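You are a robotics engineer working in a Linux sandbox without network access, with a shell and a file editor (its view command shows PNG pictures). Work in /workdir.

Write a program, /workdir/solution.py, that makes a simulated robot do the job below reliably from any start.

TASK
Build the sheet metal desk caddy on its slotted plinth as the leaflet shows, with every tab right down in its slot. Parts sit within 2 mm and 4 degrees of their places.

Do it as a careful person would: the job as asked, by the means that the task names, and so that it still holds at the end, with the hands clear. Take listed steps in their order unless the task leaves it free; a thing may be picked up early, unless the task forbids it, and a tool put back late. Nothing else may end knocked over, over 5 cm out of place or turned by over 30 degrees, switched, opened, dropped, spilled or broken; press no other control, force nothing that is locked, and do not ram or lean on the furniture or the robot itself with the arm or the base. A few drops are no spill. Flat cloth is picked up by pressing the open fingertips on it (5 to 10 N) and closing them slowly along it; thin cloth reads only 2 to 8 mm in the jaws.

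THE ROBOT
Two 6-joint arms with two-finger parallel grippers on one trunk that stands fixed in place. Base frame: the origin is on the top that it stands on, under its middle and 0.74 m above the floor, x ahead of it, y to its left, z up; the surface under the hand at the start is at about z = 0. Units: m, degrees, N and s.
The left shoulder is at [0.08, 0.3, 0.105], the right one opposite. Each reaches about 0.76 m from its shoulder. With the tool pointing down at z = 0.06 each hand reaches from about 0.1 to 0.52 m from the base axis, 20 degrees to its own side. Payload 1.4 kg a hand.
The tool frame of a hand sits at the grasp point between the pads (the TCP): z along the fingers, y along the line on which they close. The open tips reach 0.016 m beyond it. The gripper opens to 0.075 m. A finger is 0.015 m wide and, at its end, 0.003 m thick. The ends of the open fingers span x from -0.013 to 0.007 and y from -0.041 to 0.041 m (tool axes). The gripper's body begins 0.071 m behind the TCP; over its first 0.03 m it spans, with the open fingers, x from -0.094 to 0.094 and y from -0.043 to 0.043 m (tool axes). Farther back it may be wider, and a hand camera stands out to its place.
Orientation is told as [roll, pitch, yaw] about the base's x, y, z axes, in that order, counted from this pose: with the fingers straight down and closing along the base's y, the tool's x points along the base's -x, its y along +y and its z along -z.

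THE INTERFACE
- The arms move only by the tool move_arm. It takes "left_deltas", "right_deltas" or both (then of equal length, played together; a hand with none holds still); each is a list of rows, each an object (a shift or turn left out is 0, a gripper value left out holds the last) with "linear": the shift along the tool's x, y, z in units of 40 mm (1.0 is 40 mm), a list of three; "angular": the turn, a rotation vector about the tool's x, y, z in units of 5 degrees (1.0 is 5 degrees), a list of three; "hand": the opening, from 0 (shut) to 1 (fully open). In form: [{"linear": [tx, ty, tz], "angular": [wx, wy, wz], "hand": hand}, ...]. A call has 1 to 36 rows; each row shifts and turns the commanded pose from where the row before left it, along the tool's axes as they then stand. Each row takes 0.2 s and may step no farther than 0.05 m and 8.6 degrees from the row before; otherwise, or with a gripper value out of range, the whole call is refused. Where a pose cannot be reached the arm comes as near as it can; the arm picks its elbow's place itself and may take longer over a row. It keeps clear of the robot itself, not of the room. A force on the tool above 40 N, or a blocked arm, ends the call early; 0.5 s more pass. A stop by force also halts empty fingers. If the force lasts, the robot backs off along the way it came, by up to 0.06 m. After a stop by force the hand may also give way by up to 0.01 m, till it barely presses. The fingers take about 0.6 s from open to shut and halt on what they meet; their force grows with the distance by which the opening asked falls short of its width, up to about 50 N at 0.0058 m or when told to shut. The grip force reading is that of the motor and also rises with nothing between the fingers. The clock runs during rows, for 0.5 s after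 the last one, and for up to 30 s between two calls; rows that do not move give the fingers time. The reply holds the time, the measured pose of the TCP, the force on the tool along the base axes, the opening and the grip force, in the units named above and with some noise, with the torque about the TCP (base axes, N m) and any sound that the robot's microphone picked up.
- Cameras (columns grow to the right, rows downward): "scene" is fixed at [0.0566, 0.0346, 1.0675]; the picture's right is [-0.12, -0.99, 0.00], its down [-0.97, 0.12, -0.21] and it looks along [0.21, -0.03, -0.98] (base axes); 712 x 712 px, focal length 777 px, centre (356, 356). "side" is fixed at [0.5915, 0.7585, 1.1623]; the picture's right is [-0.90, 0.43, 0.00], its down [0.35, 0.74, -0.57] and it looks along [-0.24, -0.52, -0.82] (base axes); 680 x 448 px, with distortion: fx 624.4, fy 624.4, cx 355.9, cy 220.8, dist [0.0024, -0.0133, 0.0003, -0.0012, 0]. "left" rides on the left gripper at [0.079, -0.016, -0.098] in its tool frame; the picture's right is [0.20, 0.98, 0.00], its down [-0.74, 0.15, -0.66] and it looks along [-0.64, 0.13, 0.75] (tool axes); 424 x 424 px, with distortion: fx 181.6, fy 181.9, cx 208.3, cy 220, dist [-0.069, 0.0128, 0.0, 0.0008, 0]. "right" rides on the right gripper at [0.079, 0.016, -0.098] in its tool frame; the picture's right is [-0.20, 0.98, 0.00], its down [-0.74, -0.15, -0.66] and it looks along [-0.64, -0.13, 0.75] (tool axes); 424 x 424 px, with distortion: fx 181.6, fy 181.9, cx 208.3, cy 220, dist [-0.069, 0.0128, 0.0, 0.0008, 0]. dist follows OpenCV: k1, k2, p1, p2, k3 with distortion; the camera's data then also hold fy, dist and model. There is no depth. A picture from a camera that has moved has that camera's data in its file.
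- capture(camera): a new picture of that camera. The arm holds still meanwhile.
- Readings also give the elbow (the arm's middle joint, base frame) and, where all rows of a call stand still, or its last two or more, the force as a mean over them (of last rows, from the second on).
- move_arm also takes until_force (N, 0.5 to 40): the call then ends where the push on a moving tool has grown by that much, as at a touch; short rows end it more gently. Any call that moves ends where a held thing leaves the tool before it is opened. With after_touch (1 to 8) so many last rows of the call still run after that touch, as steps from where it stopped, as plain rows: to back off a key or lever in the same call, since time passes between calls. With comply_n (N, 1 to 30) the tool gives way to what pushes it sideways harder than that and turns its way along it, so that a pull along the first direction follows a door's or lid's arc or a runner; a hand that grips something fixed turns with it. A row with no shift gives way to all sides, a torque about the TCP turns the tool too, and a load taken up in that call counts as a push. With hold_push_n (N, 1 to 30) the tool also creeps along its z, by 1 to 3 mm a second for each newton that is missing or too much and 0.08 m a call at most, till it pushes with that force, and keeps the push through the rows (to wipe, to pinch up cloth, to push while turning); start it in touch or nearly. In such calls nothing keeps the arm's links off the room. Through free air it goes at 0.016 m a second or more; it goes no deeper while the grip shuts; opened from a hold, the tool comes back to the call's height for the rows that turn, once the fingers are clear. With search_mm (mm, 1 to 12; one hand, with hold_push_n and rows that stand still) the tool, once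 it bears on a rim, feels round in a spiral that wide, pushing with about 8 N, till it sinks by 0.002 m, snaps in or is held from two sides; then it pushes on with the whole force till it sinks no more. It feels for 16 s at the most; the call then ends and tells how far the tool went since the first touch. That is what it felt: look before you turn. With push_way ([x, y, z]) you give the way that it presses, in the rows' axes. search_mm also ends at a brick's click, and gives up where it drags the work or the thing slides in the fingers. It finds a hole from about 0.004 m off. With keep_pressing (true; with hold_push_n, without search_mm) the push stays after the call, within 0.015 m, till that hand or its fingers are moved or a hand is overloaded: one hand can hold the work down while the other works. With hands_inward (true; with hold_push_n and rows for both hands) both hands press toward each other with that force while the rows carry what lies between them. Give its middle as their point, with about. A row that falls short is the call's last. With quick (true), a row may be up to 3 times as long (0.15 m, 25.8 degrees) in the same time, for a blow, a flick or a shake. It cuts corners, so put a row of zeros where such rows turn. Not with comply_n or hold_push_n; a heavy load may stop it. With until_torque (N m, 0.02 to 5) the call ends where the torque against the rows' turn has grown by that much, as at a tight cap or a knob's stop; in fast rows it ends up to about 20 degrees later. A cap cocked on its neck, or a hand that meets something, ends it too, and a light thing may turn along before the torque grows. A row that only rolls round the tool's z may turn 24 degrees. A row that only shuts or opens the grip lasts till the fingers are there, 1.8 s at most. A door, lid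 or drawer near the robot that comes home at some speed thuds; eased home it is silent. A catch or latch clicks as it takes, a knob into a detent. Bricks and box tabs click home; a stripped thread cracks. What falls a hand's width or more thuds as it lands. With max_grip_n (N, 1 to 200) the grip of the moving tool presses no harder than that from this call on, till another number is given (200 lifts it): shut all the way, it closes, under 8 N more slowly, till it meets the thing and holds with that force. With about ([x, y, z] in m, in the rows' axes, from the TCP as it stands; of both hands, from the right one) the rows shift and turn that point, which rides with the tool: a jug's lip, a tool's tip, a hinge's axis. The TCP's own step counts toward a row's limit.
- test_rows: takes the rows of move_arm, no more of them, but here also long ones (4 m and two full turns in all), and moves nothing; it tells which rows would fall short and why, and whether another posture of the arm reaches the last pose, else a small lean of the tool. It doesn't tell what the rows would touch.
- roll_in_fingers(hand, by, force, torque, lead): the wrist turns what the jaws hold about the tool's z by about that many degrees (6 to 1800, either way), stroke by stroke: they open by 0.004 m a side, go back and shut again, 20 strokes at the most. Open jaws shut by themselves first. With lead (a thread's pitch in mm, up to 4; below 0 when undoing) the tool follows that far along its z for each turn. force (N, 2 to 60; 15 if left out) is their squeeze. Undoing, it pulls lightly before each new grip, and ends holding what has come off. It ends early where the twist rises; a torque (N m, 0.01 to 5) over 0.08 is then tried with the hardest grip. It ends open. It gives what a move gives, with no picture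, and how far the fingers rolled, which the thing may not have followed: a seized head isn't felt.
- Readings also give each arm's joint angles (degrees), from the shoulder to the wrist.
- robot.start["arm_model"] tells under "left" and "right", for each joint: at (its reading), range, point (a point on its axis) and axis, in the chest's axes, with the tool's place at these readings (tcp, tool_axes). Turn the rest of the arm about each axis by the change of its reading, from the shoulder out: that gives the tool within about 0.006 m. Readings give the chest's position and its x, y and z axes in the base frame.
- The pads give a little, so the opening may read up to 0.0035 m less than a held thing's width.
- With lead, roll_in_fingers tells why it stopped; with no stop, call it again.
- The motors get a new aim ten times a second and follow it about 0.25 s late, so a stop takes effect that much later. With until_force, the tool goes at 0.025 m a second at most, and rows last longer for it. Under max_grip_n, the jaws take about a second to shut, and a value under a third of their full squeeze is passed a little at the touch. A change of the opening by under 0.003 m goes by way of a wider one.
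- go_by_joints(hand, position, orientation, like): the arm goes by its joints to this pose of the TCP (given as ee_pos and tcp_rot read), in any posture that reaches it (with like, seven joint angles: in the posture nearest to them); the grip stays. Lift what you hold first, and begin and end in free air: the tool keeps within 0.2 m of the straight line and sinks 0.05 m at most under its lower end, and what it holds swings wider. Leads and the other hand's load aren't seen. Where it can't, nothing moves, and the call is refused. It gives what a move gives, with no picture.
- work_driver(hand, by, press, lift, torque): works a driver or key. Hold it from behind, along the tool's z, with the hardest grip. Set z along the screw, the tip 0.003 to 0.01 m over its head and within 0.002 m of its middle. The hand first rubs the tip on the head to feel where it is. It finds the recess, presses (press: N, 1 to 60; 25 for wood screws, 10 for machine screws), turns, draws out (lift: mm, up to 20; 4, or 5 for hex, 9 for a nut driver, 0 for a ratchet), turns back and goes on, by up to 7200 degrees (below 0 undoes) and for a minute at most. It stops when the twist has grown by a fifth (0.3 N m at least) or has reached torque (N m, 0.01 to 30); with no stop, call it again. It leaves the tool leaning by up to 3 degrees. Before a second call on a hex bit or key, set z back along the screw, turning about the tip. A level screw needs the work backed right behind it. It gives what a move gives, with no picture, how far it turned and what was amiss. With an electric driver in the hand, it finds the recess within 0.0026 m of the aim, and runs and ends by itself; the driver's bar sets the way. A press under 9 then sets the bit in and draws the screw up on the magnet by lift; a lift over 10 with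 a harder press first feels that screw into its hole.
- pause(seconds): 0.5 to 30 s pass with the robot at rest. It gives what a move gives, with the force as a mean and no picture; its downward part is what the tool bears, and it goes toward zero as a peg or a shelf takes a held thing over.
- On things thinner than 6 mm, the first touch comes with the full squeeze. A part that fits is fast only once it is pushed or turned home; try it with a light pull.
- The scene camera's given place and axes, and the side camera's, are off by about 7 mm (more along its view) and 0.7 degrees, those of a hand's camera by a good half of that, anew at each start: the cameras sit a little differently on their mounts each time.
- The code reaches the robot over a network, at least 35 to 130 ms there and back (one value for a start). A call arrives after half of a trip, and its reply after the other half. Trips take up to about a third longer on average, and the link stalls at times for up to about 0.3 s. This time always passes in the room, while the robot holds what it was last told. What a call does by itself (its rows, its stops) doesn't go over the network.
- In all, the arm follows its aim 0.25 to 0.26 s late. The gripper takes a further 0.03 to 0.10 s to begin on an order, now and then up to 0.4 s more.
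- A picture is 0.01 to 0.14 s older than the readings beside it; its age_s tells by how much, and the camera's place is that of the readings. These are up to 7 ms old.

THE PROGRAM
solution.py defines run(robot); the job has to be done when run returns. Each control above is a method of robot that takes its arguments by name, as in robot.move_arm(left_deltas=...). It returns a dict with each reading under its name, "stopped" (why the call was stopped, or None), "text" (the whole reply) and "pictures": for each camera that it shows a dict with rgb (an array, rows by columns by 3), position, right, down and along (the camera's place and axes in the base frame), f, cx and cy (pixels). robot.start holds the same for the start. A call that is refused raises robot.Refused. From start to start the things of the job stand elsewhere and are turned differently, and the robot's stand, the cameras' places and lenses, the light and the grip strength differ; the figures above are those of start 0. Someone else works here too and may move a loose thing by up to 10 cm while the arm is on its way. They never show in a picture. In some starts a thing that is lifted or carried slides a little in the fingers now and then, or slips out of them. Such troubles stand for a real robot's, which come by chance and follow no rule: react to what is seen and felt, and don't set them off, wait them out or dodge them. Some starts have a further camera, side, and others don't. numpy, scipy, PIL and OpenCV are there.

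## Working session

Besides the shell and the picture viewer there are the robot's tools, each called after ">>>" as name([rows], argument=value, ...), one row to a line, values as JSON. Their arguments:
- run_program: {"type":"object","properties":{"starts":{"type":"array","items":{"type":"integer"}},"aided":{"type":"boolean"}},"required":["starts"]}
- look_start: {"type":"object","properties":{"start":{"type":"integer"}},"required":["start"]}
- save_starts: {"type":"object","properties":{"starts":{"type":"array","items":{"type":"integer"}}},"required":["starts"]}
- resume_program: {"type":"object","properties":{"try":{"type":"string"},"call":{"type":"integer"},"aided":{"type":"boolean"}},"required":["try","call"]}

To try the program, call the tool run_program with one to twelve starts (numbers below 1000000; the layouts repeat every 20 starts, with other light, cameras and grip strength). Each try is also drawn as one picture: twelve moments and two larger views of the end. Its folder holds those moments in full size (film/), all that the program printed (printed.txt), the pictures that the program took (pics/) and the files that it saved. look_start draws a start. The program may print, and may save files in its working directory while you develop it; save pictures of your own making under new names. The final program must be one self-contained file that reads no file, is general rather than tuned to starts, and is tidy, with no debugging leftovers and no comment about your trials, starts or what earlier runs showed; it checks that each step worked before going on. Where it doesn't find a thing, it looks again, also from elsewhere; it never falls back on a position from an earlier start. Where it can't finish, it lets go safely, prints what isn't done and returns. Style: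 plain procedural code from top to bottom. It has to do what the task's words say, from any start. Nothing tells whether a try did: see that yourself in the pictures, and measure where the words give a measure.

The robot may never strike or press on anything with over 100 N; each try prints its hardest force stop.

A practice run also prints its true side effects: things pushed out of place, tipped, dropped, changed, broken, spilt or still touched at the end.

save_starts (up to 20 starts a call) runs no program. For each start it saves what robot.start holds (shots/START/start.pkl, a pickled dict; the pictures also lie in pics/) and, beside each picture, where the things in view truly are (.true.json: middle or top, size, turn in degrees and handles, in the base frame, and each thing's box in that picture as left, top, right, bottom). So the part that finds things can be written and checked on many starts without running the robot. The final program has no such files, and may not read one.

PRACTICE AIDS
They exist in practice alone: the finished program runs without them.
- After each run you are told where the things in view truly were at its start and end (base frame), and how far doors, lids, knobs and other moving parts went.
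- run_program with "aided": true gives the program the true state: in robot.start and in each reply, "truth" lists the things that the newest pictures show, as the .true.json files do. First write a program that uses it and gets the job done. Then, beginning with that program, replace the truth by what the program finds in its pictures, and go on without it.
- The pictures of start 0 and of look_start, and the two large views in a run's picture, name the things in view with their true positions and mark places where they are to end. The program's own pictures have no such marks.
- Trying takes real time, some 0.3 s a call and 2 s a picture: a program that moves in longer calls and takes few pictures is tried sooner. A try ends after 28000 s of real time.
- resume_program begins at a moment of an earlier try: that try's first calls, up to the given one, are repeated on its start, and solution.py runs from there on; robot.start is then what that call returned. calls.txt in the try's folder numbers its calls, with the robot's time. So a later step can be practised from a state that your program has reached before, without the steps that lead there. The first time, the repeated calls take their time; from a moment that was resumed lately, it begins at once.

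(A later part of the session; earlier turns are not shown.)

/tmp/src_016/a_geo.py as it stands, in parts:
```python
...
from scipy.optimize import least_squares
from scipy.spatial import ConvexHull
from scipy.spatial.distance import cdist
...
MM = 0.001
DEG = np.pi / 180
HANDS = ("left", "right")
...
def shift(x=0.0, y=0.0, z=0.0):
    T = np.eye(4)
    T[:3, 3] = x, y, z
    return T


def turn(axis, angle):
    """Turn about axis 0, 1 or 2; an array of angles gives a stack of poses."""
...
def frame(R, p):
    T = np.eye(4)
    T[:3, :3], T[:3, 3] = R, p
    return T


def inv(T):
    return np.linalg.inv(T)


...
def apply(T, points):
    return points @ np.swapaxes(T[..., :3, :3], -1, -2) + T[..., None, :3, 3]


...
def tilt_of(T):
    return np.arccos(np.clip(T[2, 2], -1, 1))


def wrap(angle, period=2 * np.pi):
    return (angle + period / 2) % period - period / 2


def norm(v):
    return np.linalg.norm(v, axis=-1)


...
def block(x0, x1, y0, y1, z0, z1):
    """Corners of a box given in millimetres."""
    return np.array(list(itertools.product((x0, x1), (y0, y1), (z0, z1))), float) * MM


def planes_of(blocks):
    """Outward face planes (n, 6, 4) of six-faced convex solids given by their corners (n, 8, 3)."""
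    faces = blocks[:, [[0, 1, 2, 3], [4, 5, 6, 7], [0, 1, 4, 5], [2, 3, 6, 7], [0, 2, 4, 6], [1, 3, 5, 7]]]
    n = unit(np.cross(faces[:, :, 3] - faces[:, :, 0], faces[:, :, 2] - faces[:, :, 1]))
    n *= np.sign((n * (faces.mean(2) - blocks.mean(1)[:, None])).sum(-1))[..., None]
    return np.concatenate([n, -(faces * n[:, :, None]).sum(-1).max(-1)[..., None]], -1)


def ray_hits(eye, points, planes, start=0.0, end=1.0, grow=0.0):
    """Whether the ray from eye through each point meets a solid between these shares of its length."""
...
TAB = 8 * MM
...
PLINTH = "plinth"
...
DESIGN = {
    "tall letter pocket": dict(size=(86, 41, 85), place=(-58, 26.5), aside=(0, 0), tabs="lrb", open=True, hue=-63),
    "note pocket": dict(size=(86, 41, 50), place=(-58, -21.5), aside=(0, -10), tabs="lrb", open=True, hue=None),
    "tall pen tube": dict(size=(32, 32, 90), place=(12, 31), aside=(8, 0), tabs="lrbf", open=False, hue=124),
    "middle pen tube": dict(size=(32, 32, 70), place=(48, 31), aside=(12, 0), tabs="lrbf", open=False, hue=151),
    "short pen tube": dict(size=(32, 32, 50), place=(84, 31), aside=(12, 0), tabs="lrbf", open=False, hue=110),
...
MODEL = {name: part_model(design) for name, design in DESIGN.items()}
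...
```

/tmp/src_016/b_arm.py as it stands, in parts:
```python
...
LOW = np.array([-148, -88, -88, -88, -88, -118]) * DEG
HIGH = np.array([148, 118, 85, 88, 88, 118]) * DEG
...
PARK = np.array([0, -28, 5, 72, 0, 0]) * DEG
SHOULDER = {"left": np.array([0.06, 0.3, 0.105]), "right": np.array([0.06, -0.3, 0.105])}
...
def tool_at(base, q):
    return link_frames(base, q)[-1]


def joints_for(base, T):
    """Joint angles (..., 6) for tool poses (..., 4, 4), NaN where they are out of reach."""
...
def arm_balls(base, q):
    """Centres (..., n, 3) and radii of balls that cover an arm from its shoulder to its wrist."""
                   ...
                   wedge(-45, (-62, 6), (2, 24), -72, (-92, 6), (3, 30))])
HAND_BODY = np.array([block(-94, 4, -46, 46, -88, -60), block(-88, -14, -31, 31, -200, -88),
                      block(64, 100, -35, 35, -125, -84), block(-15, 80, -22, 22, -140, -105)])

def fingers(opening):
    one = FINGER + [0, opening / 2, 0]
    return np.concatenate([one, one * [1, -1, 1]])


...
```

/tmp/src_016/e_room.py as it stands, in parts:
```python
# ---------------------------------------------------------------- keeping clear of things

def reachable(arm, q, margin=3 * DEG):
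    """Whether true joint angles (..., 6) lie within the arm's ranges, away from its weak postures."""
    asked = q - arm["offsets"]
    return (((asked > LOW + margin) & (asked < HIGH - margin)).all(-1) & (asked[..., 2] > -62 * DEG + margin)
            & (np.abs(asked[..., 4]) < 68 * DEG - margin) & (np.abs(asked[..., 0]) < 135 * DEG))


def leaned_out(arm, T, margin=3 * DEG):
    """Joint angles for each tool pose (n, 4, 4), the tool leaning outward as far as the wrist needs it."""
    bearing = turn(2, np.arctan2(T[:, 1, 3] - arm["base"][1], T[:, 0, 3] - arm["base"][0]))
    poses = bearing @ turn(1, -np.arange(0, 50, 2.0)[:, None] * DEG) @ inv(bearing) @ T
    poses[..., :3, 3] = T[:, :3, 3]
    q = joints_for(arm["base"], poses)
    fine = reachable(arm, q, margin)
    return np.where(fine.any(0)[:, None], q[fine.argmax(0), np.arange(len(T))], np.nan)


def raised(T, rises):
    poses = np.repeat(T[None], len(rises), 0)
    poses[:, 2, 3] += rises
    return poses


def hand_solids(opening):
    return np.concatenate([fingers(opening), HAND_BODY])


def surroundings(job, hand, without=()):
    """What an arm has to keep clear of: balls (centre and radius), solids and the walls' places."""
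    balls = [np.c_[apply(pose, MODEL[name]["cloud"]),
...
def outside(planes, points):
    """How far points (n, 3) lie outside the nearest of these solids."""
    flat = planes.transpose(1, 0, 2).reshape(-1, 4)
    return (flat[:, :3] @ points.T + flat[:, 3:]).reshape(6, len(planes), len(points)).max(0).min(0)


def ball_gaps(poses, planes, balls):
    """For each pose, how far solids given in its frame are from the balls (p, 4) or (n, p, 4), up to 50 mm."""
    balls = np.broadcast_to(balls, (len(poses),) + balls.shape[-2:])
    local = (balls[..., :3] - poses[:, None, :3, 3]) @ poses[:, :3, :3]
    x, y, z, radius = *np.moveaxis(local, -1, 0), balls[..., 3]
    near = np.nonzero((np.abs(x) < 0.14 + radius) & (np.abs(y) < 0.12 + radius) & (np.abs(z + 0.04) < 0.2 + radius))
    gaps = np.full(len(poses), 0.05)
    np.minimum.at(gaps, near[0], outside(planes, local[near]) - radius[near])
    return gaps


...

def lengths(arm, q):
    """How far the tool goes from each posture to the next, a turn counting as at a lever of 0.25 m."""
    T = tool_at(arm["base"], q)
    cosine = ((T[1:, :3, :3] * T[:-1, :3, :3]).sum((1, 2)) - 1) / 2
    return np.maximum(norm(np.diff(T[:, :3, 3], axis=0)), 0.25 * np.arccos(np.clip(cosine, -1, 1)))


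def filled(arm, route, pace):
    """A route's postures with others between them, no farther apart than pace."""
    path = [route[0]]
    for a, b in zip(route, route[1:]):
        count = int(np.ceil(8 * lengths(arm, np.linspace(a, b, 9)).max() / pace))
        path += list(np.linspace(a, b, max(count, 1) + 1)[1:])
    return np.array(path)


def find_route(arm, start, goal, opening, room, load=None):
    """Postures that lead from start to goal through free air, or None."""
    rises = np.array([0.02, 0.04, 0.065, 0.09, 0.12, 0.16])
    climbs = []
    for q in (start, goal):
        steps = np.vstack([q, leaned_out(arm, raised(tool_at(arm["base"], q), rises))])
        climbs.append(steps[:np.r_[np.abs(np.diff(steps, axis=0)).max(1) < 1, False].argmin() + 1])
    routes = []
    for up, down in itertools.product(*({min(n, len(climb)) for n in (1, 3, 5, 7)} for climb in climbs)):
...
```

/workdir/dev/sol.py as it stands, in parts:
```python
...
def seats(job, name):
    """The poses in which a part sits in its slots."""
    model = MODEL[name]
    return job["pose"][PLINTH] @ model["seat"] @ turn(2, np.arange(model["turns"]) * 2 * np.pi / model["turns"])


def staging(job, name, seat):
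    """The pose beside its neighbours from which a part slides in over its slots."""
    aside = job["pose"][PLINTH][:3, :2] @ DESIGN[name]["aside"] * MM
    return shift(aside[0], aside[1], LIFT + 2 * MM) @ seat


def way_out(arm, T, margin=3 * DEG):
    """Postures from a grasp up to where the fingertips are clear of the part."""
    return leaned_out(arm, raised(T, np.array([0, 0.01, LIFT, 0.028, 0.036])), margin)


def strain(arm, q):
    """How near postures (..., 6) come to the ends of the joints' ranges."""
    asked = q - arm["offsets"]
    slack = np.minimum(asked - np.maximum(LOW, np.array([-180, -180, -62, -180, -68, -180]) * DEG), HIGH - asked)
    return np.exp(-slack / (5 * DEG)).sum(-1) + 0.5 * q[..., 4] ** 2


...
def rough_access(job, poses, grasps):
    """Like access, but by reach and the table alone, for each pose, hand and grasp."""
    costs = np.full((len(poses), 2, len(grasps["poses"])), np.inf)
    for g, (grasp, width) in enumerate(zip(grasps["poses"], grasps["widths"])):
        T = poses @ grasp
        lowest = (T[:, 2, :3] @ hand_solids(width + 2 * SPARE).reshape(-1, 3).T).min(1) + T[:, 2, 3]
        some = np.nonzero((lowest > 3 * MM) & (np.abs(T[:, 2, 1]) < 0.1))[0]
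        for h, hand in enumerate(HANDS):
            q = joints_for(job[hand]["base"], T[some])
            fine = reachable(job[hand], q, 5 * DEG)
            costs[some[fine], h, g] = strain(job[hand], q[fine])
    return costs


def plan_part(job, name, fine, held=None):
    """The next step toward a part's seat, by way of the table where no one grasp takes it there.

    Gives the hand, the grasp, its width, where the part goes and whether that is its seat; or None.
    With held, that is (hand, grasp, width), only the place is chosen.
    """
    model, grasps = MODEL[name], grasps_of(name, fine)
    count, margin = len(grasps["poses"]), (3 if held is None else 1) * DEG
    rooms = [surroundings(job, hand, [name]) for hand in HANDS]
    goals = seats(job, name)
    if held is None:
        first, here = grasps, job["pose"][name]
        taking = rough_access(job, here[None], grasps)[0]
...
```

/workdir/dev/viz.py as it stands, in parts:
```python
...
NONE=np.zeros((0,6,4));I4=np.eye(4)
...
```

View /workdir/start0/pics/000_scene.png

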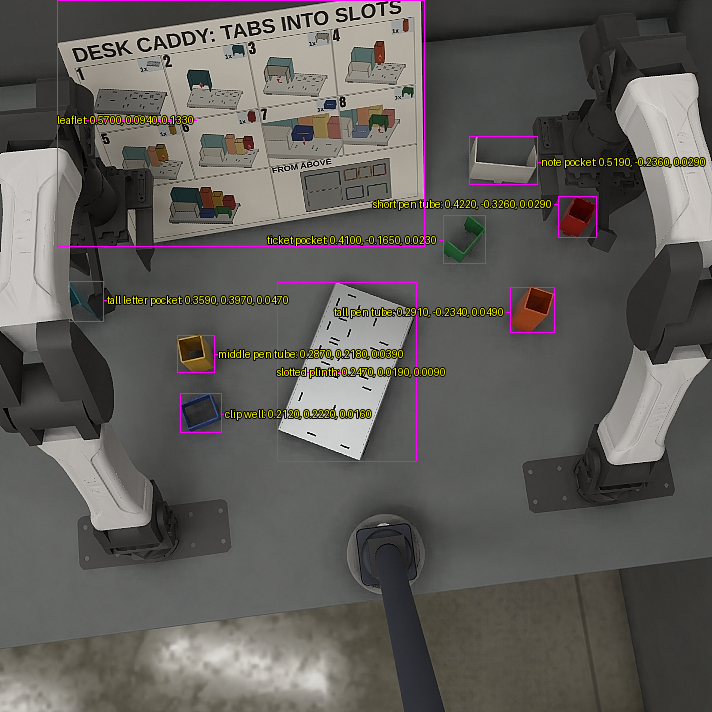

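```bash
cd /workdir; cat dev/t16.py; cat dev/replay.py; cat dev/viz.py; cat dev/seefit.py; cat dev/t21.py; ls runs; cat shots/3/pics/*scene*.true.json | head -50
```

```text
from viz import *
import time
def truth(s):
    tr={t['name']:t for c in ('scene','left','right','side') if os.path.exists(f'shots/{s}/pics/000_{c}.true.json') for t in json.load(open(f'shots/{s}/pics/000_{c}.true.json'))['things']}
    return tr
import os
tT=lambda t:shift(*t['centre'][:2],0)@turn(2,t['yaw']*DEG)
def fake(s,rng):
    tr=truth(s)
    job=dict(placed=[],failed=[],pose={n:tT(tr[n])@shift(z=TAB) for n in DESIGN if n in tr},leaflet=tT(tr['leaflet'])@turn(2,np.pi/2)@shift(-.09))
    job['pose'][PLINTH]=tT(tr['slotted plinth'])@shift(z=.018)
    ys=[T[1,3] for T in job['pose'].values()];job['sides']=(min(-.5,min(ys)-.12),max(.52,max(ys)+.14))
    for h in HANDS: job[h]=dict(base=SHOULDER[h],offsets=rng.normal(size=6)*np.array([1.3,.5,.5,2.5,1.3,3.5])*DEG,q=PARK+[(.4 if h=='left' else -.4),0,0,0,0,0])
    return job
if __name__=='__main__':
  for n in DESIGN: print(n,len(grasps_of(n,False)['poses']),len(grasps_of(n,True)['poses']))
  rng=np.random.default_rng(0)
  for s in range(int(sys.argv[1]),int(sys.argv[2])):
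    job=fake(s,rng);out=[]
    for n in DESIGN:
        txt=''
        if n in job['pose']:
          for k in range(4):
            t0=time.time();p=plan_part(job,n,False);txt+='' if p else ' F';p=p or plan_part(job,n,True);t1=time.time()
            if p is None: txt+=' NONE';break
            arm=job[p['hand']];room=surroundings(job,p['hand'],[n]);G=p['grasp']
            a=way_out(arm,job['pose'][n]@G)
            b=leaned_out(arm,(staging(job,n,p['pose'])@G)[None])[0] if p['seat'] else way_out(arm,p['pose']@G)[2]
            r0=find_route(arm,arm['q'],a[-1],p['width']+.02,surroundings(job,p['hand']))
            r=find_route(arm,a[2],b,p['width'],room,apply(inv(G),MODEL[n]['hull']))
            txt+=' %s%s%d'%(p['hand'][0],'w' if p['width']<.01 else 'a',np.degrees(np.arctan2(G[2,0],-G[2,2])).round())+('!0' if r0 is None else '')+('!1' if r is None else '')+'(%.0f,%.0f)'%(t1-t0,time.time()-t1)
            job['pose'][n]=p['pose']
            if p['seat']: break
        job['pose'][n]=seats(job,n)[0];job['placed'].append(n);out.append(txt)
    print(s,' |'.join(out),flush=True)
# replays a logged run offline through the current code as long as calls match in kind
from viz import *
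import sol,io,contextlib,copy
class Done(Exception): pass
class Fake:
    def __init__(s,L,i): s.L=L;s.i=i;s.start=L[0][2]
    def capture(s,camera): return s.L[s.i][2]
def load(run): return pickle.load(open(f'/workdir/runs/{run}/log.pkl','rb'))
def job_at(run,n): return pickle.load(open(f'/workdir/runs/{run}/job_{n}.pkl','rb'))
def goto(job,L,c):
    job['robot']=Fake(L,c)
    j=c
    while 'left_ee_pos' not in L[j][2]: j-=1
    take_readings(job,L[j][2])
def quiet(f,*a):
    with contextlib.redirect_stdout(io.StringIO()): return f(*a)
def rgb_of(L,c): return L[c][2]['pictures'][L[c][1]['camera']]['rgb']
def hold(job,name,hand,idx,fine=False):
    g=grasps_of(name,fine);job['held']=dict(name=name,hand=hand,grasp=g['poses'][idx],width=g['widths'][idx]);job['pose'].pop(name,None)
import sys;sys.path.insert(0,'/workdir/dev')
import build
from sol import *
import pickle,json
np.set_printoptions(precision=3,suppress=True,linewidth=170)
NONE=np.zeros((0,6,4));I4=np.eye(4)
def nice(v): return np.round(np.r_[v[:3]/MM,v[3:]/DEG],2)
def draw(rgb,view,items,box=None,S=4,gamma=.75,wire=()):
    """items: (model,T_cam,screens)"""
    pts=[];
    for m,T,sc in items:
        s=visible_edges(view,m,T,sc);pts.append((project(view,apply(T,s[0])),s[4]))
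    if box is None:
        a=pts[0][0];box=[*np.maximum(a.min(0)-10,0).astype(int),*(a.max(0)+10).astype(int)]
    im=rgb[box[1]:box[3],box[0]:box[2],::-1];im=(255*(im/255)**gamma).astype(np.uint8)
    im=cv2.resize(im,None,fx=S,fy=S,interpolation=cv2.INTER_CUBIC)
    f=lambda p:tuple(int(x) for x in np.round(((p-box[:2])+.5)*S*16-8))
    for a,o in pts:
        for p,k in zip(a,o): cv2.circle(im,f(p),18,(255,0,255) if k else (255,255,0),-1,cv2.LINE_AA,4)
    for B in wire:
        for i in range(8):
            for b in (1,2,4):
                if not i&b:
                    L=project(view,np.linspace(B[i],B[i|b],6))
                    for p,q in zip(L,L[1:]): cv2.line(im,f(p),f(q),(0,255,0),1,cv2.LINE_AA,4)
    return im
def sheet(ims,cols,out='/workdir/v/a.png'):
    h=max(i.shape[0] for i in ims);w=max(i.shape[1] for i in ims)
    ims=[cv2.copyMakeBorder(i,0,h-i.shape[0],0,w-i.shape[1],0) for i in ims]
    while len(ims)%cols: ims.append(ims[0]*0)
    cv2.imwrite(out,np.vstack([np.hstack(ims[i:i+cols]) for i in range(0,len(ims),cols)]))
def caps(run):
    L=pickle.load(open(f'/workdir/runs/{run}/log.pkl','rb'));out={}
    for i,(n,k,o) in enumerate(L):
        if 'clock' in o: last=o
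        if n=='capture': out[i]=(k['camera'],o['pictures'][k['camera']],last)
    return out
def plots(rows,W=1300,H=170):
    """rows: list of lists of series"""
    ims=[]
    for ss in rows:
        im=np.full((H,W,3),255,np.uint8);lo=min(np.min(s) for s in ss);hi=max(np.max(s) for s in ss)+1e-9
        for s,c in zip(ss,((200,80,0),(0,0,220),(0,150,0),(0,0,0))):
            p=np.c_[np.linspace(50,W-5,len(s)),(H-6)-(np.array(s)-lo)/(hi-lo)*(H-12)].astype(np.int32)
            cv2.polylines(im,[p],False,c,1,cv2.LINE_AA)
            for x in p: cv2.circle(im,tuple(map(int,x)),2,c,-1)
        cv2.putText(im,'%.2f'%hi,(0,12),0,.4,(0,0,0));cv2.putText(im,'%.2f'%lo,(0,H-4),0,.4,(0,0,0));im[-1]=0;ims.append(im)
    sheet(ims,1)
# usage: seefit.py run jobcall call... : replays sight() on logged pictures
from viz import *
import sol,io,contextlib
def load(run):
    return pickle.load(open(f'/workdir/runs/{run}/log.pkl','rb'))
def crop(run,calls,S=2,cols=3,box=None):
    L=load(run);ims=[]
    for c in calls:
        n,k,o=L[c];p=o['pictures'][k['camera']];im=p['rgb'][...,::-1]
        if box: im=im[box[1]:box[3],box[0]:box[2]]
        im=cv2.resize((255*(im/255)**.75).astype(np.uint8),None,fx=S,fy=S,interpolation=cv2.INTER_CUBIC);cv2.putText(im,str(c),(5,20),0,.7,(0,0,255),2);ims.append(im)
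    sheet(ims,cols)
if __name__=='__main__':
    crop(sys.argv[1],[int(x) for x in sys.argv[4:]],float(sys.argv[2]),int(sys.argv[3]))
from replay import *
import re,glob
def episodes(run):
    out=[];job=None
    for l in open(f'/workdir/runs/{run}/printed.txt'):
        m=re.match(r'\[(\d+)\] (.*)',l)
        if not m: continue
        c,t=int(m[1]),m[2]
        if t.startswith('==== BUILD'): job=c
        m=re.match(r'DEV plan (.*) (left|right) (True|False) (\d+)',t)
        if m: out.append(dict(job=job,name=m[1],hand=m[2],fine=m[3]=='True',idx=int(m[4]),pics=[]))
        if t.startswith('DEV held'): out[-1]['pics'].append([c,None])
        if t.startswith('DEV sight'): out[-1]['pics'][-1][1]=t
    return [e for e in out if any(p[1] for p in e['pics'])]
if __name__=='__main__':
  verbose=len(sys.argv)>2
  for run in sys.argv[1].split(','):
    L=load(run)
    for e in episodes(run):
        if verbose and sys.argv[2] not in e['name']: continue
        job=job_at(run,e['job']);hold(job,e['name'],e['hand'],e['idx'],e['fine'])
        pics=e['pics'] if len(e['pics'])<14 else e['pics'][:9]+e['pics'][-4:]
        rows=[]
        for c,t in pics:
            goto(job,L,c);f=(lambda g,*a:g(*a)) if verbose else quiet
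            if t is None: f(see_held,job,look(job,e['hand']));continue
            p=f(sight,job)
            if verbose: print(c,'old',t[:60])
            if p is None: rows.append('None');continue
            tips=MODEL[e['name']]['tips'];d=(apply(p,tips)-tips)/MM
            if job[e['hand']]['force'][2]>2.4: rows.append('%.1f'%d[:,2].min() if d[:,2].mean()>5 else '(%.1f %.1f %.1f)'%tuple(d.mean(0)))
        l=job['held'].get('line',np.ones(3));print(run,e['name'],e['idx'],(l/l[2])[:2].round(2),' '.join(rows))
002_start0
003_start0
004_start0
005_start0
005_start6
005_start9
006_start0
007_start0
007_start2
008_start0
009_start0
010_start0
011_start0
012_start0
013_start0
014_start0
015_start0
015_start2
016_start0
016_start1
016_start2
016_start3
{"time_s": 0.0, "things": [{"name": "slotted plinth", "centre": [0.329, -0.158, 0.009], "size": [0.22, 0.122, 0.018], "yaw": -11.0, "tilt": 0, "foot_top_z": [0.0, 0.018], "box": [275, 324, 444, 429]}, {"name": "tall letter pocket", "centre": [0.526, 0.132, 0.047], "size": [0.086, 0.041, 0.093], "yaw": 73.0, "tilt": 0, "foot_top_z": [0.0, 0.093], "box": [495, 174, 552, 255]}, {"name": "note pocket", "centre": [0.36, -0.299, 0.029], "size": [0.086, 0.041, 0.058], "yaw": 163.0, "tilt": 0, "foot_top_z": [0.0, 0.058], "box": [331, 469, 393, 511]}, {"name": "tall pen tube", "centre": [0.415, -0.399, 0.049], "size": [0.032, 0.032, 0.098], "yaw": -112.0, "tilt": 0, "foot_top_z": [0.0, 0.098], "box": [377, 544, 410, 577]}, {"name": "middle pen tube", "centre": [0.26, 0.078, 0.039], "size": [0.032, 0.032, 0.078], "yaw": 43.0, "tilt": 0, "foot_top_z": [0.0, 0.078], "box": [326, 200, 355, 243]}, {"name": "short pen tube", "centre": [0.233, -0.512, 0.029], "size": [0.032, 0.032, 0.058], "yaw": -77.0, "tilt": 0, "foot_top_z": [0.0, 0.058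], "box": [233, 609, 262, 636]}, {"name": "clip well", "centre": [0.348, 0.065, 0.016], "size": [0.044, 0.036, 0.032], "yaw": 34.0, "tilt": 0, "foot_top_z": [0.0, 0.032], "box": [379, 227, 415, 263]}, {"name": "ticket pocket", "centre": [0.398, -0.489, 0.023], "size": [0.05, 0.031, 0.046], "yaw": -161.0, "tilt": 0, "foot_top_z": [0.0, 0.046], "box": [350, 611, 390, 641]}, {"name": "leaflet", "centre": [0.606, -0.169, 0.133], "size": [0.42, 0.193, 0.265], "yaw": -86.0, "tilt": 0, "foot_top_z": [0.0, 0.265], "box": [469, 231, 641, 580]}, {"name": "longest green die segment", "centre": [0.403, 0.64, 0.044], "size": [0.06, 0.026, 0.061], "yaw": -90.0, "tilt": 0, "foot_top_z": [0.013, 0.074]}]}
```

```bash
cd /workdir; cp -r src /tmp/src_017pre; python - <<'E'
import re
s=open('src/e_room.py').read()
a=s.index('def ball_gaps');b=s.index('def lengths')
s=s[:a]+'''def ball_gaps(poses, solids, balls):
    """For each pose, how far solids given in its frame are from the balls (p, 4) or (n, p, 4), up to ROOMY."""
    local = (balls[..., :3] - poses[:, None, :3, 3]) @ poses[:, :3, :3]
    radii = np.broadcast_to(balls[..., 3], local.shape[:2])
    beyond = np.maximum(solids.min((0, 1)) - local, local - solids.max((0, 1)))
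    near = np.nonzero(np.maximum(np.maximum(beyond[..., 0], beyond[..., 1]), beyond[..., 2]) < ROOMY + radii)
    gaps = np.full(len(poses), ROOMY)
    np.minimum.at(gaps, near[0], outside(planes_of(solids), local[near]) - radii[near])
    return gaps


def within(balls, points, distance):
    """The balls that come so near to the box around these points."""
    points = points.reshape(-1, 3)
    return balls[np.maximum(points.min(0) - balls[:, :3], balls[:, :3] - points.max(0)).max(1) < distance + balls[:, 3]]


def clearance(arm, q, opening, room, load=None):
    """The least gap to the room for each of these postures (n, 6); a load is a hull and its poses in the tool's frame."""
    T = tool_at(arm["base"], q)
    centres, radii = arm_balls(arm["base"], q)
    own = np.concatenate([centres[:, :5], np.broadcast_to(radii[:5, None] - 14 * MM, (len(q), 5, 1))], -1)
    points, sizes, gaps = [centres[:, 3:]], [radii[3:]], []
    for poses, solids in [(T, hand_solids(opening))] + ([(T @ load[1], load[0][None])] if load else []):
        points.append(apply(poses, solids.reshape(-1, 3)))
        sizes.append(np.zeros(8 * len(solids)))
        gaps += [ball_gaps(poses, solids, within(room["balls"], points[-1], ROOMY)), ball_gaps(poses, solids, own)]
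    tall = within(room["balls"], centres[:, 2:], 0.06 + ROOMY)
    apart = (cdist(centres[:, 2:].reshape(-1, 3), tall[:, :3]) - tall[:, 3]).min(1, initial=1)
    points, sizes = np.concatenate(points, 1), np.concatenate(sizes)
    walls = np.min([points[..., 2] - room["floor"], 0.72 - points[..., 0], points[..., 0] + 0.25,
                    points[..., 1] - room["sides"][0], room["sides"][1] - points[..., 1],
                    outside(room["planes"], points.reshape(-1, 3)).reshape(len(q), -1)], 0)
    return np.min(gaps + [(apart.reshape(len(q), -1) - radii[2:]).min(1), (walls - sizes).min(1)], 0)


'''+s[b:]
a=s.index('def lengths');b=s.index('def filled')
s=s[:a]+'''def apart(A, B):
    """How far apart tool poses are, a turn counting as at a lever of 0.25 m."""
    cosine = ((A[..., :3, :3] * B[..., :3, :3]).sum((-1, -2)) - 1) / 2
    return np.maximum(norm(A[..., :3, 3] - B[..., :3, 3]), 0.25 * np.arccos(np.clip(cosine, -1, 1)))


def lengths(arm, q):
    """How far the tool goes from each posture to the next."""
    T = tool_at(arm["base"], q)
    return apart(T[1:], T[:-1])


'''+s[b:]
s=s.replace("    apart = (cdist(centres","    links = (cdist(centres").replace("[(apart.reshape(len(q), -1)","[(links.reshape(len(q), -1)")
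a=s.index('def find_route')
s=s[:a]+'''def waypoints(arm, start, goal, count):
    """Postures that a route may pass: its ends, those over them, some strewn between them and some drawn back."""
    chance = np.random.default_rng(count)
    rises = np.array([0.01, 0.02, 0.035, 0.05, 0.075, 0.1, 0.13])
    climbs = [leaned_out(arm, raised(tool_at(arm["base"], q), rises)) for q in (start, goal)]
    between = start + np.clip(chance.uniform(-0.3, 1.3, (count, 2)), 0, 1)[:, [0, 0, 0, 0, 0, 1]] * (goal - start)
    T = tool_at(arm["base"], between)
    T[:, :2, 3] += chance.normal(0, 0.1, (count, 2)) * chance.random((count, 1))
    T[:, 2, 3] += 0.15 * chance.random(count) ** 2
    drawn = between[:count // 4].copy()
    drawn[:, 0] *= chance.uniform(0, 1.5, len(drawn)).clip(0, 1)
    drawn[:, 1:5] = PARK[1:5] + chance.uniform((-10, -30, -40, -20), (30, 0, 10, 20), (len(drawn), 4)) * DEG
    q = np.vstack([*climbs, leaned_out(arm, T), drawn])
    return np.vstack([start, goal, q[reachable(arm, q)]])


def find_route(arm, start, goal, opening, room, load=None):
    """Postures that lead from start to goal through free air, with a load kept low; or None."""
    ends = tool_at(arm["base"], np.array([start, goal]))
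    at_ends = clearance(arm, np.array([start, goal]), opening, room, load) - 1.5 * MM

    def tightness(q):
        gaps = clearance(arm, q, opening, room, load)
        away = apart(tool_at(arm["base"], q)[:, None], ends)
        least, wanted = (np.minimum((at_ends + slope * away).min(1), most)
                         for slope, most in ((0.05, 7 * MM), (0.25, ROOMY - (10 if load else 3) * MM)))
        return np.where(gaps < least, np.inf, np.maximum(wanted - gaps, 0) ** 2 / (8 * MM) ** 2)

    for count in (0, 200, 600):
        q = waypoints(arm, start, goal, count)
        tight = tightness(q)
        q, tight = q[np.isfinite(tight)], tight[np.isfinite(tight)]
        spans = cdist(*[q * [1, 1, 1, 0.6, 0.6, 0.35]] * 2)
        heights = apply(tool_at(arm["base"], q) @ load[1], load[0])[..., 2].min(1) if load else np.zeros(len(q))
        plain = 0.06 + spans * (1 + (np.maximum(heights[:, None], heights) / 0.07) ** 2)
        costs, checked = plain + np.maximum(tight[:, None], tight), np.zeros(spans.shape, bool)
        for tries in range(20 + count // 2):
            # Long legs that are still unchecked get less and less of a chance.
            doubt = np.where(checked, 0, 0.04 * tries * plain * spans)
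            total, before = dijkstra(costs + doubt, indices=1, return_predecessors=True)
            if not np.isfinite(total[0]) or (count == 0 and total[0] > 1.3 * plain[0, 1] + 0.3):
                break
            route = [0]
            while route[-1] != 1:
                route.append(before[route[-1]])
            legs = [(a, b) for a, b in zip(route, route[1:]) if not checked[a, b]]
            if not legs:
                return q[route[1:]]
            for a, b in legs:
                checked[a, b] = checked[b, a] = True
                costs[a, b] = costs[b, a] = plain[a, b] + tightness(filled(arm, q[[a, b]], 0.012)).max()
    return None


'''
s=s.replace('keeping clear of things\n','keeping clear of things\n\nROOMY = 30 * MM\n\n',1)
open('src/e_room.py','w').write(s)
s=open('src/a_geo.py').read()
s=s.replace("from scipy.spatial import ConvexHull","from scipy.sparse.csgraph import dijkstra\nfrom scipy.spatial import ConvexHull")
open('src/a_geo.py','w').write(s)
s=open('src/b_arm.py').read()
s=s.replace('''HAND_BODY = np.array([block(-94, 4, -46, 46, -88, -60), block(-88, -14, -31, 31, -200, -88),
                      block(64, 100, -35, 35, -125, -84), block(-15, 80, -22, 22, -140, -105)])''','''HAND_BODY = np.array([block(-96, 6, -48, 48, -90, -59), block(-90, -12, -33, 33, -200, -88),
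                      block(62, 102, -37, 37, -127, -82), block(-15, 80, -24, 24, -142, -103)])''')
open('src/b_arm.py','w').write(s)
E
cat > src/f_plan.py <<'E'
# ---------------------------------------------------------------- choosing grasps and places

LIFT = 20 * MM
SPARE = 8 * MM
LOOSE = 2.5 * MM
WAY_OUT = np.array([0, 0.01, LIFT, 0.028, 0.036])
REGRASP = 3.0


@functools.cache
def grasps_of(name):
    """Ways to hold a part, across it or by a wall: the tool's poses in its frame, the widths and their awkwardness."""
    model = MODEL[name]
    w, d, h = model["size"]
    ex, ey, up = np.eye(3)
    holds = [(share * length * along, n, width, 2 * abs(share))
             for n, width, along, length in ((ex, w, ey, d), (ey, d, ex, w)) for share in (-0.27, 0, 0.27)
             if width <= 50 and not (model["open"] and n[1])]
    for a, b, n in model["walls"]:
        points = [(a + b) / 2 + share * (b - a) - n for share in (-0.28, 0, 0.28)]
        holds += [(point, n, 2, 0.3 + norm(point) / 50) for point in points]
    depth = min(12, h / 2 - 3)
    ways = [(lean, h - depth, 0) for lean in np.arange(-90, 91, 7.5)]
    ways += [(lean, h - 0.6 * depth, 0.6) for lean in np.arange(-60, 61, 7.5)]
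    ways += [(side * lean, h / 2, 0) for side in (1, -1) for lean in np.arange(45, 136, 15)]
    ways += [(lean, 0.8 * depth, 0) for lean in np.arange(105, 256, 15)]
    grasps = []
    for (point, n, width, cost), side, (lean, height, shallow) in itertools.product(holds, (1, -1), ways):
        y = side * n
        z = -up * np.cos(lean * DEG) + np.cross(y, up) * np.sin(lean * DEG)
        grasps.append((frame(np.c_[np.cross(y, z), y, z], (point + height * up - 7 * z) * MM), width * MM,
                       cost + shallow + (min(abs(wrap(lean, 180)), 50) / 45) ** 2))
    poses, widths, costs = map(np.array, zip(*grasps))
    own, free = np.c_[model["cloud"], np.full(len(model["cloud"]), 1 * MM)], np.ones(len(poses), bool)
    for width, gap in itertools.product(set(widths), (LOOSE, SPARE)):
        free[widths == width] &= ball_gaps(poses[widths == width], hand_solids(width + 2 * gap), own) > 2 * MM
    return dict(poses=poses[free], widths=widths[free], costs=costs[free])


def seats(job, name):
    """The poses in which a part sits in its slots."""
    model = MODEL[name]
    return job["pose"][PLINTH] @ model["seat"] @ turn(2, np.arange(model["turns"]) * 2 * np.pi / model["turns"])


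def staging(job, name, seat):
    """The pose beside its neighbours from which a part slides in over its slots."""
    aside = job["pose"][PLINTH][:3, :2] @ DESIGN[name]["aside"] * MM
    return shift(aside[0], aside[1], LIFT + 2 * MM) @ seat


def way_out(arm, T, margin=3 * DEG):
    """Postures from a grasp up to where the fingertips are clear of the part."""
    return leaned_out(arm, raised(T, WAY_OUT), margin)


def strain(arm, q):
    """How near postures (..., 6) come to the ends of the joints' ranges."""
    asked = q - arm["offsets"]
    slack = np.minimum(asked - np.maximum(LOW, np.array([-180, -180, -62, -180, -68, -180]) * DEG), HIGH - asked)
    return np.exp(-slack / (5 * DEG)).sum(-1) + 0.5 * q[..., 4] ** 2


def built_solids(job):
    """The face planes, in the base frame, of the plinth and the parts in it."""
    return np.concatenate([MODEL[name]["planes"] @ inv(job["pose"][name]) for name in [PLINTH] + job["placed"]])


def blindness(job, arm, name, seat, grasp, width):
    """The cost of seeing little of a part's lower rim and tabs as they stand on their slots."""
    model = MODEL[name]
    edges = model["edges"][model["edges"][:, 2] < 0.5 * MM]
    solids = np.concatenate([model["planes"], planes_of(apply(grasp, fingers(width))), built_solids(job) @ shift(z=TAB) @ seat])
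    shown = ~ray_hits((grasp @ arm["mount"])[:3, 3], edges[:, :3] + 0.3 * MM * (edges[:, 6:9] + edges[:, 9:12]), solids)
    return 6 * np.exp(-shown.sum() / 6)


def access(job, hand, name, room, pose, grasps, width, seat, margin):
    """How awkward it is to take or leave a part at a pose with each of these grasps; infinite where it can't be done."""
    arm, model = job[hand], MODEL[name]
    T, costs = pose @ grasps, np.full(len(grasps), np.inf)
    exact = joints_for(arm["base"], raised(T, np.array([0, TAB + 5 * MM if seat else 4 * MM])))
    out = way_out(arm, T, margin)
    aloft = leaned_out(arm, staging(job, name, pose) @ grasps, margin) if seat else out[:, 2]
    fine = reachable(arm, exact, margin).all(1) & np.isfinite(out).all((1, 2)) & np.isfinite(aloft).all(1)
    own = np.c_[apply(pose, model["cloud"]), np.full(len(model["cloud"]), 1 * MM)]
    checks = [(out, width + 2 * (LOOSE if seat else SPARE), room if seat else dict(room, balls=np.r_[room["balls"], own])),
              (exact, width, room)]
    gaps = np.full(len(grasps), ROOMY)
    for q, opening, around in checks:
        if fine.any():
            gaps[fine] = np.minimum(gaps[fine], clearance(arm, q[fine].reshape(-1, 6), opening, around).reshape(fine.sum(), -1).min(1))
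            fine &= gaps > 1.5 * MM
    if fine.any():
        fine[fine] = clearance(arm, aloft[fine], width, room, (model["hull"], inv(grasps[fine]))) > (1.5 if seat else -30) * MM
    costs[fine] = strain(arm, exact[fine]).max(1) + 0.8 * np.exp(-(gaps[fine] - 2 * MM) / (4 * MM))
    for i in np.nonzero(fine)[0]:
        costs[i] += blindness(job, arm, name, pose, grasps[i], width) if seat else 0
        costs[i] += sum(4 * np.exp(-(apart(T[i], tried) / 0.07) ** 2) for tried in job["failed"][name])
    return costs


def rough_access(job, poses, grasps):
    """Like access, but by reach and the table alone, for each pose, hand and grasp."""
    costs = np.full((len(poses), 2, len(grasps["poses"])), np.inf, np.float32)
    for width in set(grasps["widths"]):
        some = np.nonzero(grasps["widths"] == width)[0]
        corners = apply(grasps["poses"][some], hand_solids(width + 2 * LOOSE).reshape(-1, 3))
        for level in np.unique(poses[:, 2].round(5), axis=0):
            s = np.nonzero((poses[:, 2].round(5) == level).all(1))[0]
            g = some[(corners @ level[:3]).min(1) + level[3] > 1.5 * MM]
            for h, hand in enumerate(HANDS):
                q = joints_for(job[hand]["base"], poses[s, None] @ grasps["poses"][g])
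                costs[s[:, None], h, g] = np.where(reachable(job[hand], q, 1 * DEG), strain(job[hand], q), np.inf)
    return costs


def free_spots(job, name, rests):
    """Poses, for each of these ways to lie, in which the part could be put down on the bare table, and their costs."""
    model, room = MODEL[name], surroundings(job, "left", [name])
    places = np.array(list(itertools.product(np.arange(0.08, 0.5, 0.015), np.arange(-0.45, 0.46, 0.015), [0.0])))
    low = room["balls"][room["balls"][:, 2] < 0.11]
    gaps = np.minimum(cdist(places[:, :2], low[:, :2]).min(1), outside(room["planes"], places + [0, 0, 5 * MM]))
    reach = cdist(places[:, :2], np.array(list(SHOULDER.values()))[:, :2])
    spots, costs = [], []
    for rest in rests:
        slack = gaps - norm(apply(rest, model["hull"])[:, :2]).max()
        merit = np.where((slack > 0.015) & (reach.min(1) > 0.17), np.minimum(slack, 0.06) - 0.1 * np.abs(places[:, 1]), -1)
        yaws = np.arange(0, 360 / (model["turns"] if tilt_of(rest) < 10 * DEG else 1), 22.5) * DEG
        for _ in range(24):
            best = merit.argmax()
            if merit[best] > -1:
                spots += list(shift(*places[best]) @ turn(2, yaws) @ rest)
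                costs += [np.exp(-slack[best] / 0.03) + (tilt_of(rest) > 10 * DEG)] * len(yaws)
                merit[norm(places - places[best]) < 0.055 + 0.12 * abs(places[best, 1])] = -1
    return np.array(spots).reshape(-1, 4, 4), REGRASP + np.array(costs)


def plan_part(job, name):
    """The next step toward a part's seat, by way of the table where no one grasp takes it there.

    Gives the hand, the grasp, its width, where the part goes and whether that is its seat; or None.
    """
    model, grasps, held = MODEL[name], grasps_of(name), job["held"]
    if held:
        grasps = {key: np.r_[grasps[key], [value]] for key, value in
                  (("poses", held["grasp"]), ("widths", held["width"]), ("costs", 0.0))}
    rooms = [surroundings(job, hand, [name]) for hand in HANDS]
    goals, last = seats(job, name), len(grasps["poses"]) - 1
    poses, fees = np.r_[[goals[0] if held else job["pose"][name]], goals], np.r_[np.inf, np.zeros(len(goals))]
    reach = rough_access(job, poses, grasps)
    checked, best = np.isinf(reach), (np.inf, None)
    for rests, good_enough in (([], 6), (model["rests"][:1], 14), (model["rests"][1:], np.inf)):
        spots, crowding = free_spots(job, name, rests)
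        more = rough_access(job, spots, grasps)
        poses, fees, reach, checked = np.r_[poses, spots], np.r_[fees, crowding], np.r_[reach, more], np.r_[checked, np.isinf(more)]
        for _ in range(300):
            way, cost = cheapest_way(reach, fees, grasps["costs"], (HANDS.index(held["hand"]), last) if held else None)
            doubtful = [(s, h, g) for s, h, g in way if not checked[s, h, g]]
            if not doubtful:
                best = min(best, (cost, way), key=lambda choice: choice[0])
                break
            for s, h, g in doubtful:
                alike = np.nonzero(~checked[s, h] & (grasps["widths"] == grasps["widths"][g]))[0]
                alike = alike[np.argsort(apart(grasps["poses"][alike], grasps["poses"][g]))[:1 if held and g == last else 40]]
                reach[s, h, alike] = access(job, HANDS[h], name, rooms[h], poses[s], grasps["poses"][alike], grasps["widths"][g],
                                            fees[s] == 0, (1 if held and g == last else 3) * DEG)
                checked[s, h, alike] = True
        print("DEV stage", len(poses), _, best[0])
        if best[0] < good_enough:
            break
    if not best[1]:
        return None
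    s, h, g = best[1][0 if held else 1]
    return dict(hand=HANDS[h], grasp=grasps["poses"][g], width=grasps["widths"][g], pose=poses[s], seat=fees[s] == 0, cost=best[0])


def cheapest_way(reach, fees, grasp_costs, holding):
    """The (pose, hand, grasp) of each taking and leaving between pose 0, or a hold, and a pose without a fee; and the cost."""
    onward, carrying = np.where(fees == 0, 0, np.inf), []
    for _ in range(4):
        some = np.nonzero(np.isfinite(onward))[0]
        totals = reach[some] + onward[some, None, None].astype(np.float32)
        carrying.append((totals.min(0), some, totals))
        onward = np.where(fees == 0, 0, fees + (reach + (carrying[-1][0] + grasp_costs).astype(np.float32)).min((1, 2)))
    way, s, total = [], 0, None
    for to_go, some, totals in carrying[::-1]:
        if not way and holding:
            (h, g), total = holding, to_go[holding]
        else:
            costs = reach[s] + to_go + grasp_costs
            h, g = np.unravel_index(costs.argmin(), costs.shape)
            total = total or costs[h, g]
            way.append((s, h, g))
        s = some[totals[:, h, g].argmin()]
        way.append((s, h, g))
        if fees[s] == 0:
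            break
    return (way, total) if np.isfinite(total) else ([], np.inf)


E
python - <<'E'
s=open('/workdir/src/e_room.py').read()
a=s.index('def leaned_out');b=s.index('def hand_solids')
s=s[:a]+'''def leaned_out(arm, T, margin=3 * DEG):
    """Joint angles for tool poses (..., 4, 4), the tool leaning outward as far as the wrist needs it; NaN if that won't do."""
    q = np.full(T.shape[:-2] + (6,), np.nan)
    for leans in ([0], range(2, 14, 2), range(14, 50, 3)):
        wanted = T[np.isnan(q[..., 0])]
        bearing = turn(2, np.arctan2(wanted[:, 1, 3] - arm["base"][1], wanted[:, 0, 3] - arm["base"][0]))
        poses = bearing @ turn(1, -np.array(leans)[:, None] * DEG) @ np.swapaxes(bearing, 1, 2) @ wanted
        poses[..., :3, 3] = wanted[:, :3, 3]
        tries = joints_for(arm["base"], poses)
        fine = reachable(arm, tries, margin)
        q[np.isnan(q[..., 0])] = np.where(fine.any(0)[:, None], tries[fine.argmax(0), np.arange(len(wanted))], np.nan)
    return q


def raised(T, rises):
    """Poses (..., 4, 4) at each of these heights over themselves (..., n, 4, 4)."""
    poses = np.repeat(T[..., None, :, :], len(rises), -3)
    poses[..., 2, 3] += rises
    return poses


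'''+s[b:]
open('/workdir/src/e_room.py','w').write(s)
E
cat > dev/t16.py <<'E'
from viz import *
import time,os,sol,collections,io,contextlib
def truth(s):
    tr={t['name']:t for c in ('scene','left','right','side') if os.path.exists(f'/workdir/shots/{s}/pics/000_{c}.true.json') for t in json.load(open(f'/workdir/shots/{s}/pics/000_{c}.true.json'))['things']}
    return tr
tT=lambda t:shift(*t['centre'][:2],0)@turn(2,t['yaw']*DEG)
def mount(h):
    k=1 if h=='left' else -1
    return frame(Rotation.from_matrix(np.array([[.2*k,.98,0],[-.74,.15*k,-.66],[-.64,.13*k,.75]]).T).as_matrix(),[.079,-.016*k,-.098])
def parked(h): return PARK+[(22 if h=='left' else -15)*DEG,0,0,0,0,0]
def fake(s,rng):
    tr=truth(s)
    job=dict(placed=[],held=None,failed=collections.defaultdict(list),pose={n:tT(tr[n])@shift(z=TAB) for n in DESIGN if n in tr},leaflet=tT(tr['leaflet'])@turn(2,np.pi/2)@shift(-.09))
    job['pose'][PLINTH]=tT(tr['slotted plinth'])@shift(z=.018)
    for n in DESIGN:
        if n not in job['pose']: job['pose'][n]=free_spots(dict(job,sides=(-.5,.5),left=dict(base=SHOULDER['left'],q=PARK),right=dict(base=SHOULDER['right'],q=PARK)),n,MODEL[n]['rests'][:1])[0][-1]
    ys=[T[1,3] for T in job['pose'].values()];job['sides']=(min(-.5,min(ys)-.12),max(.52,max(ys)+.14))
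    for h in HANDS: job[h]=dict(base=SHOULDER[h],offsets=rng.normal(size=6)*np.array([1.3,.5,.5,2.5,1.3,3.5])*DEG,q=parked(h),mount=mount(h))
    return job
def quiet(f,*a):
    with contextlib.redirect_stdout(io.StringIO()): return f(*a)
def do(job,n,routes=True,verbose=False):
    txt=''
    for k in range(6):
        t0=time.time();p=plan_part(job,n) if verbose else quiet(plan_part,job,n);t1=time.time()
        if p is None: return txt+' NONE(%.0f)'%(t1-t0)
        arm=job[p['hand']];room=surroundings(job,p['hand'],[n]);G=p['grasp']
        txt+=' %s%s%d c%.1f'%(p['hand'][0],'w' if p['width']<.01 else 'a',np.degrees(np.arctan2(G[2,0],-G[2,2])).round(),p['cost'])
        if p['seat']:
            b=blindness(job,arm,n,p['pose'],G,p['width']);txt+=' B%.1f'%b if b>1 else ''
        if routes:
            a=way_out(arm,job['pose'][n]@G)
            b=leaned_out(arm,staging(job,n,p['pose'])@G) if p['seat'] else way_out(arm,p['pose']@G)[2]
            r0=find_route(arm,arm['q'],a[-1],p['width']+.016,surroundings(job,p['hand']))
            load=(MODEL[n]['hull'],inv(G))
            r=find_route(arm,a[2],b,p['width'],room,load)
            txt+=('!0' if r0 is None else '')+('!1' if r is None else ' h%d/%d'%(apply(tool_at(arm['base'],filled(arm,[a[2],*r],.02))@load[1],load[0])[...,2].min(1).max()*1000,len(r)))
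        txt+='(%.0f,%.0f)'%(t1-t0,time.time()-t1)
        job['pose'][n]=p['pose']
        if p['seat']: return txt
    return txt+' LOOP'
if __name__=='__main__':
  for n in DESIGN: print(n,len(grasps_of(n)['poses']),len(MODEL[n]['rests']))
  for s in range(int(sys.argv[1]),int(sys.argv[2])):
    job=fake(s,np.random.default_rng(s));out=[]
    for n in DESIGN:
        out.append(do(job,n,verbose=len(sys.argv)>3))
        job['pose'][n]=seats(job,n)[0];job['placed'].append(n)
    print(s,' |'.join(out),flush=True)
E
export OMP_NUM_THREADS=1 OPENBLAS_NUM_THREADS=1; time python dev/t16.py 0 2 v
```

```text
tall letter pocket 488 6
note pocket 494 6
tall pen tube 812 3
middle pen tube 812 3
short pen tube 812 3
clip well 908 5
ticket pocket 754 8
DEV stage 2 1 0.9525761330127716
DEV stage 2 2 1.5725030279152898
DEV stage 5 10 1.2737066745758057
DEV stage 5 16 1.490347981452942
DEV stage 5 9 0.9598274098502265
DEV stage 3 13 2.0189407552011165
DEV stage 2 2 2.187289630231847
0  lw0 c1.0 h69/7(0,1) | rw-7 c1.6 h76/6(0,1) | ra0 c1.3 h41/2(2,0) | la0 c1.5 B1.1 h39/3(3,1) | ra7 c1.0 h73/6(2,2) | lw0 c2.0 h120/8(4,3) | rw0 c2.2 h42/2(1,0)
DEV stage 2 1 0.9491279612647162
DEV stage 2 2 1.3840367221832275
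DEV stage 5 7 1.322092400656806
DEV stage 5 8 1.431794967916277
DEV stage 5 14 1.4084634449746876
DEV stage 3 6 1.9364664697647096
DEV stage 2 1 2.9398817549811467
1  rw-7 c0.9 h41/3(0,0) | rw-23 c1.4 h61/5(0,1) | ra-7 c1.3 h89/7(2,2) | la-38 c1.4 h41/2(2,0) | la-38 c1.4 h42/4(3,2) | lw-23 c1.9 h50/4(2,1) | rw-7 c2.9 h74/5(1,1)
real	0m47.560s
user	0m41.311s
sys	0m5.317s
```

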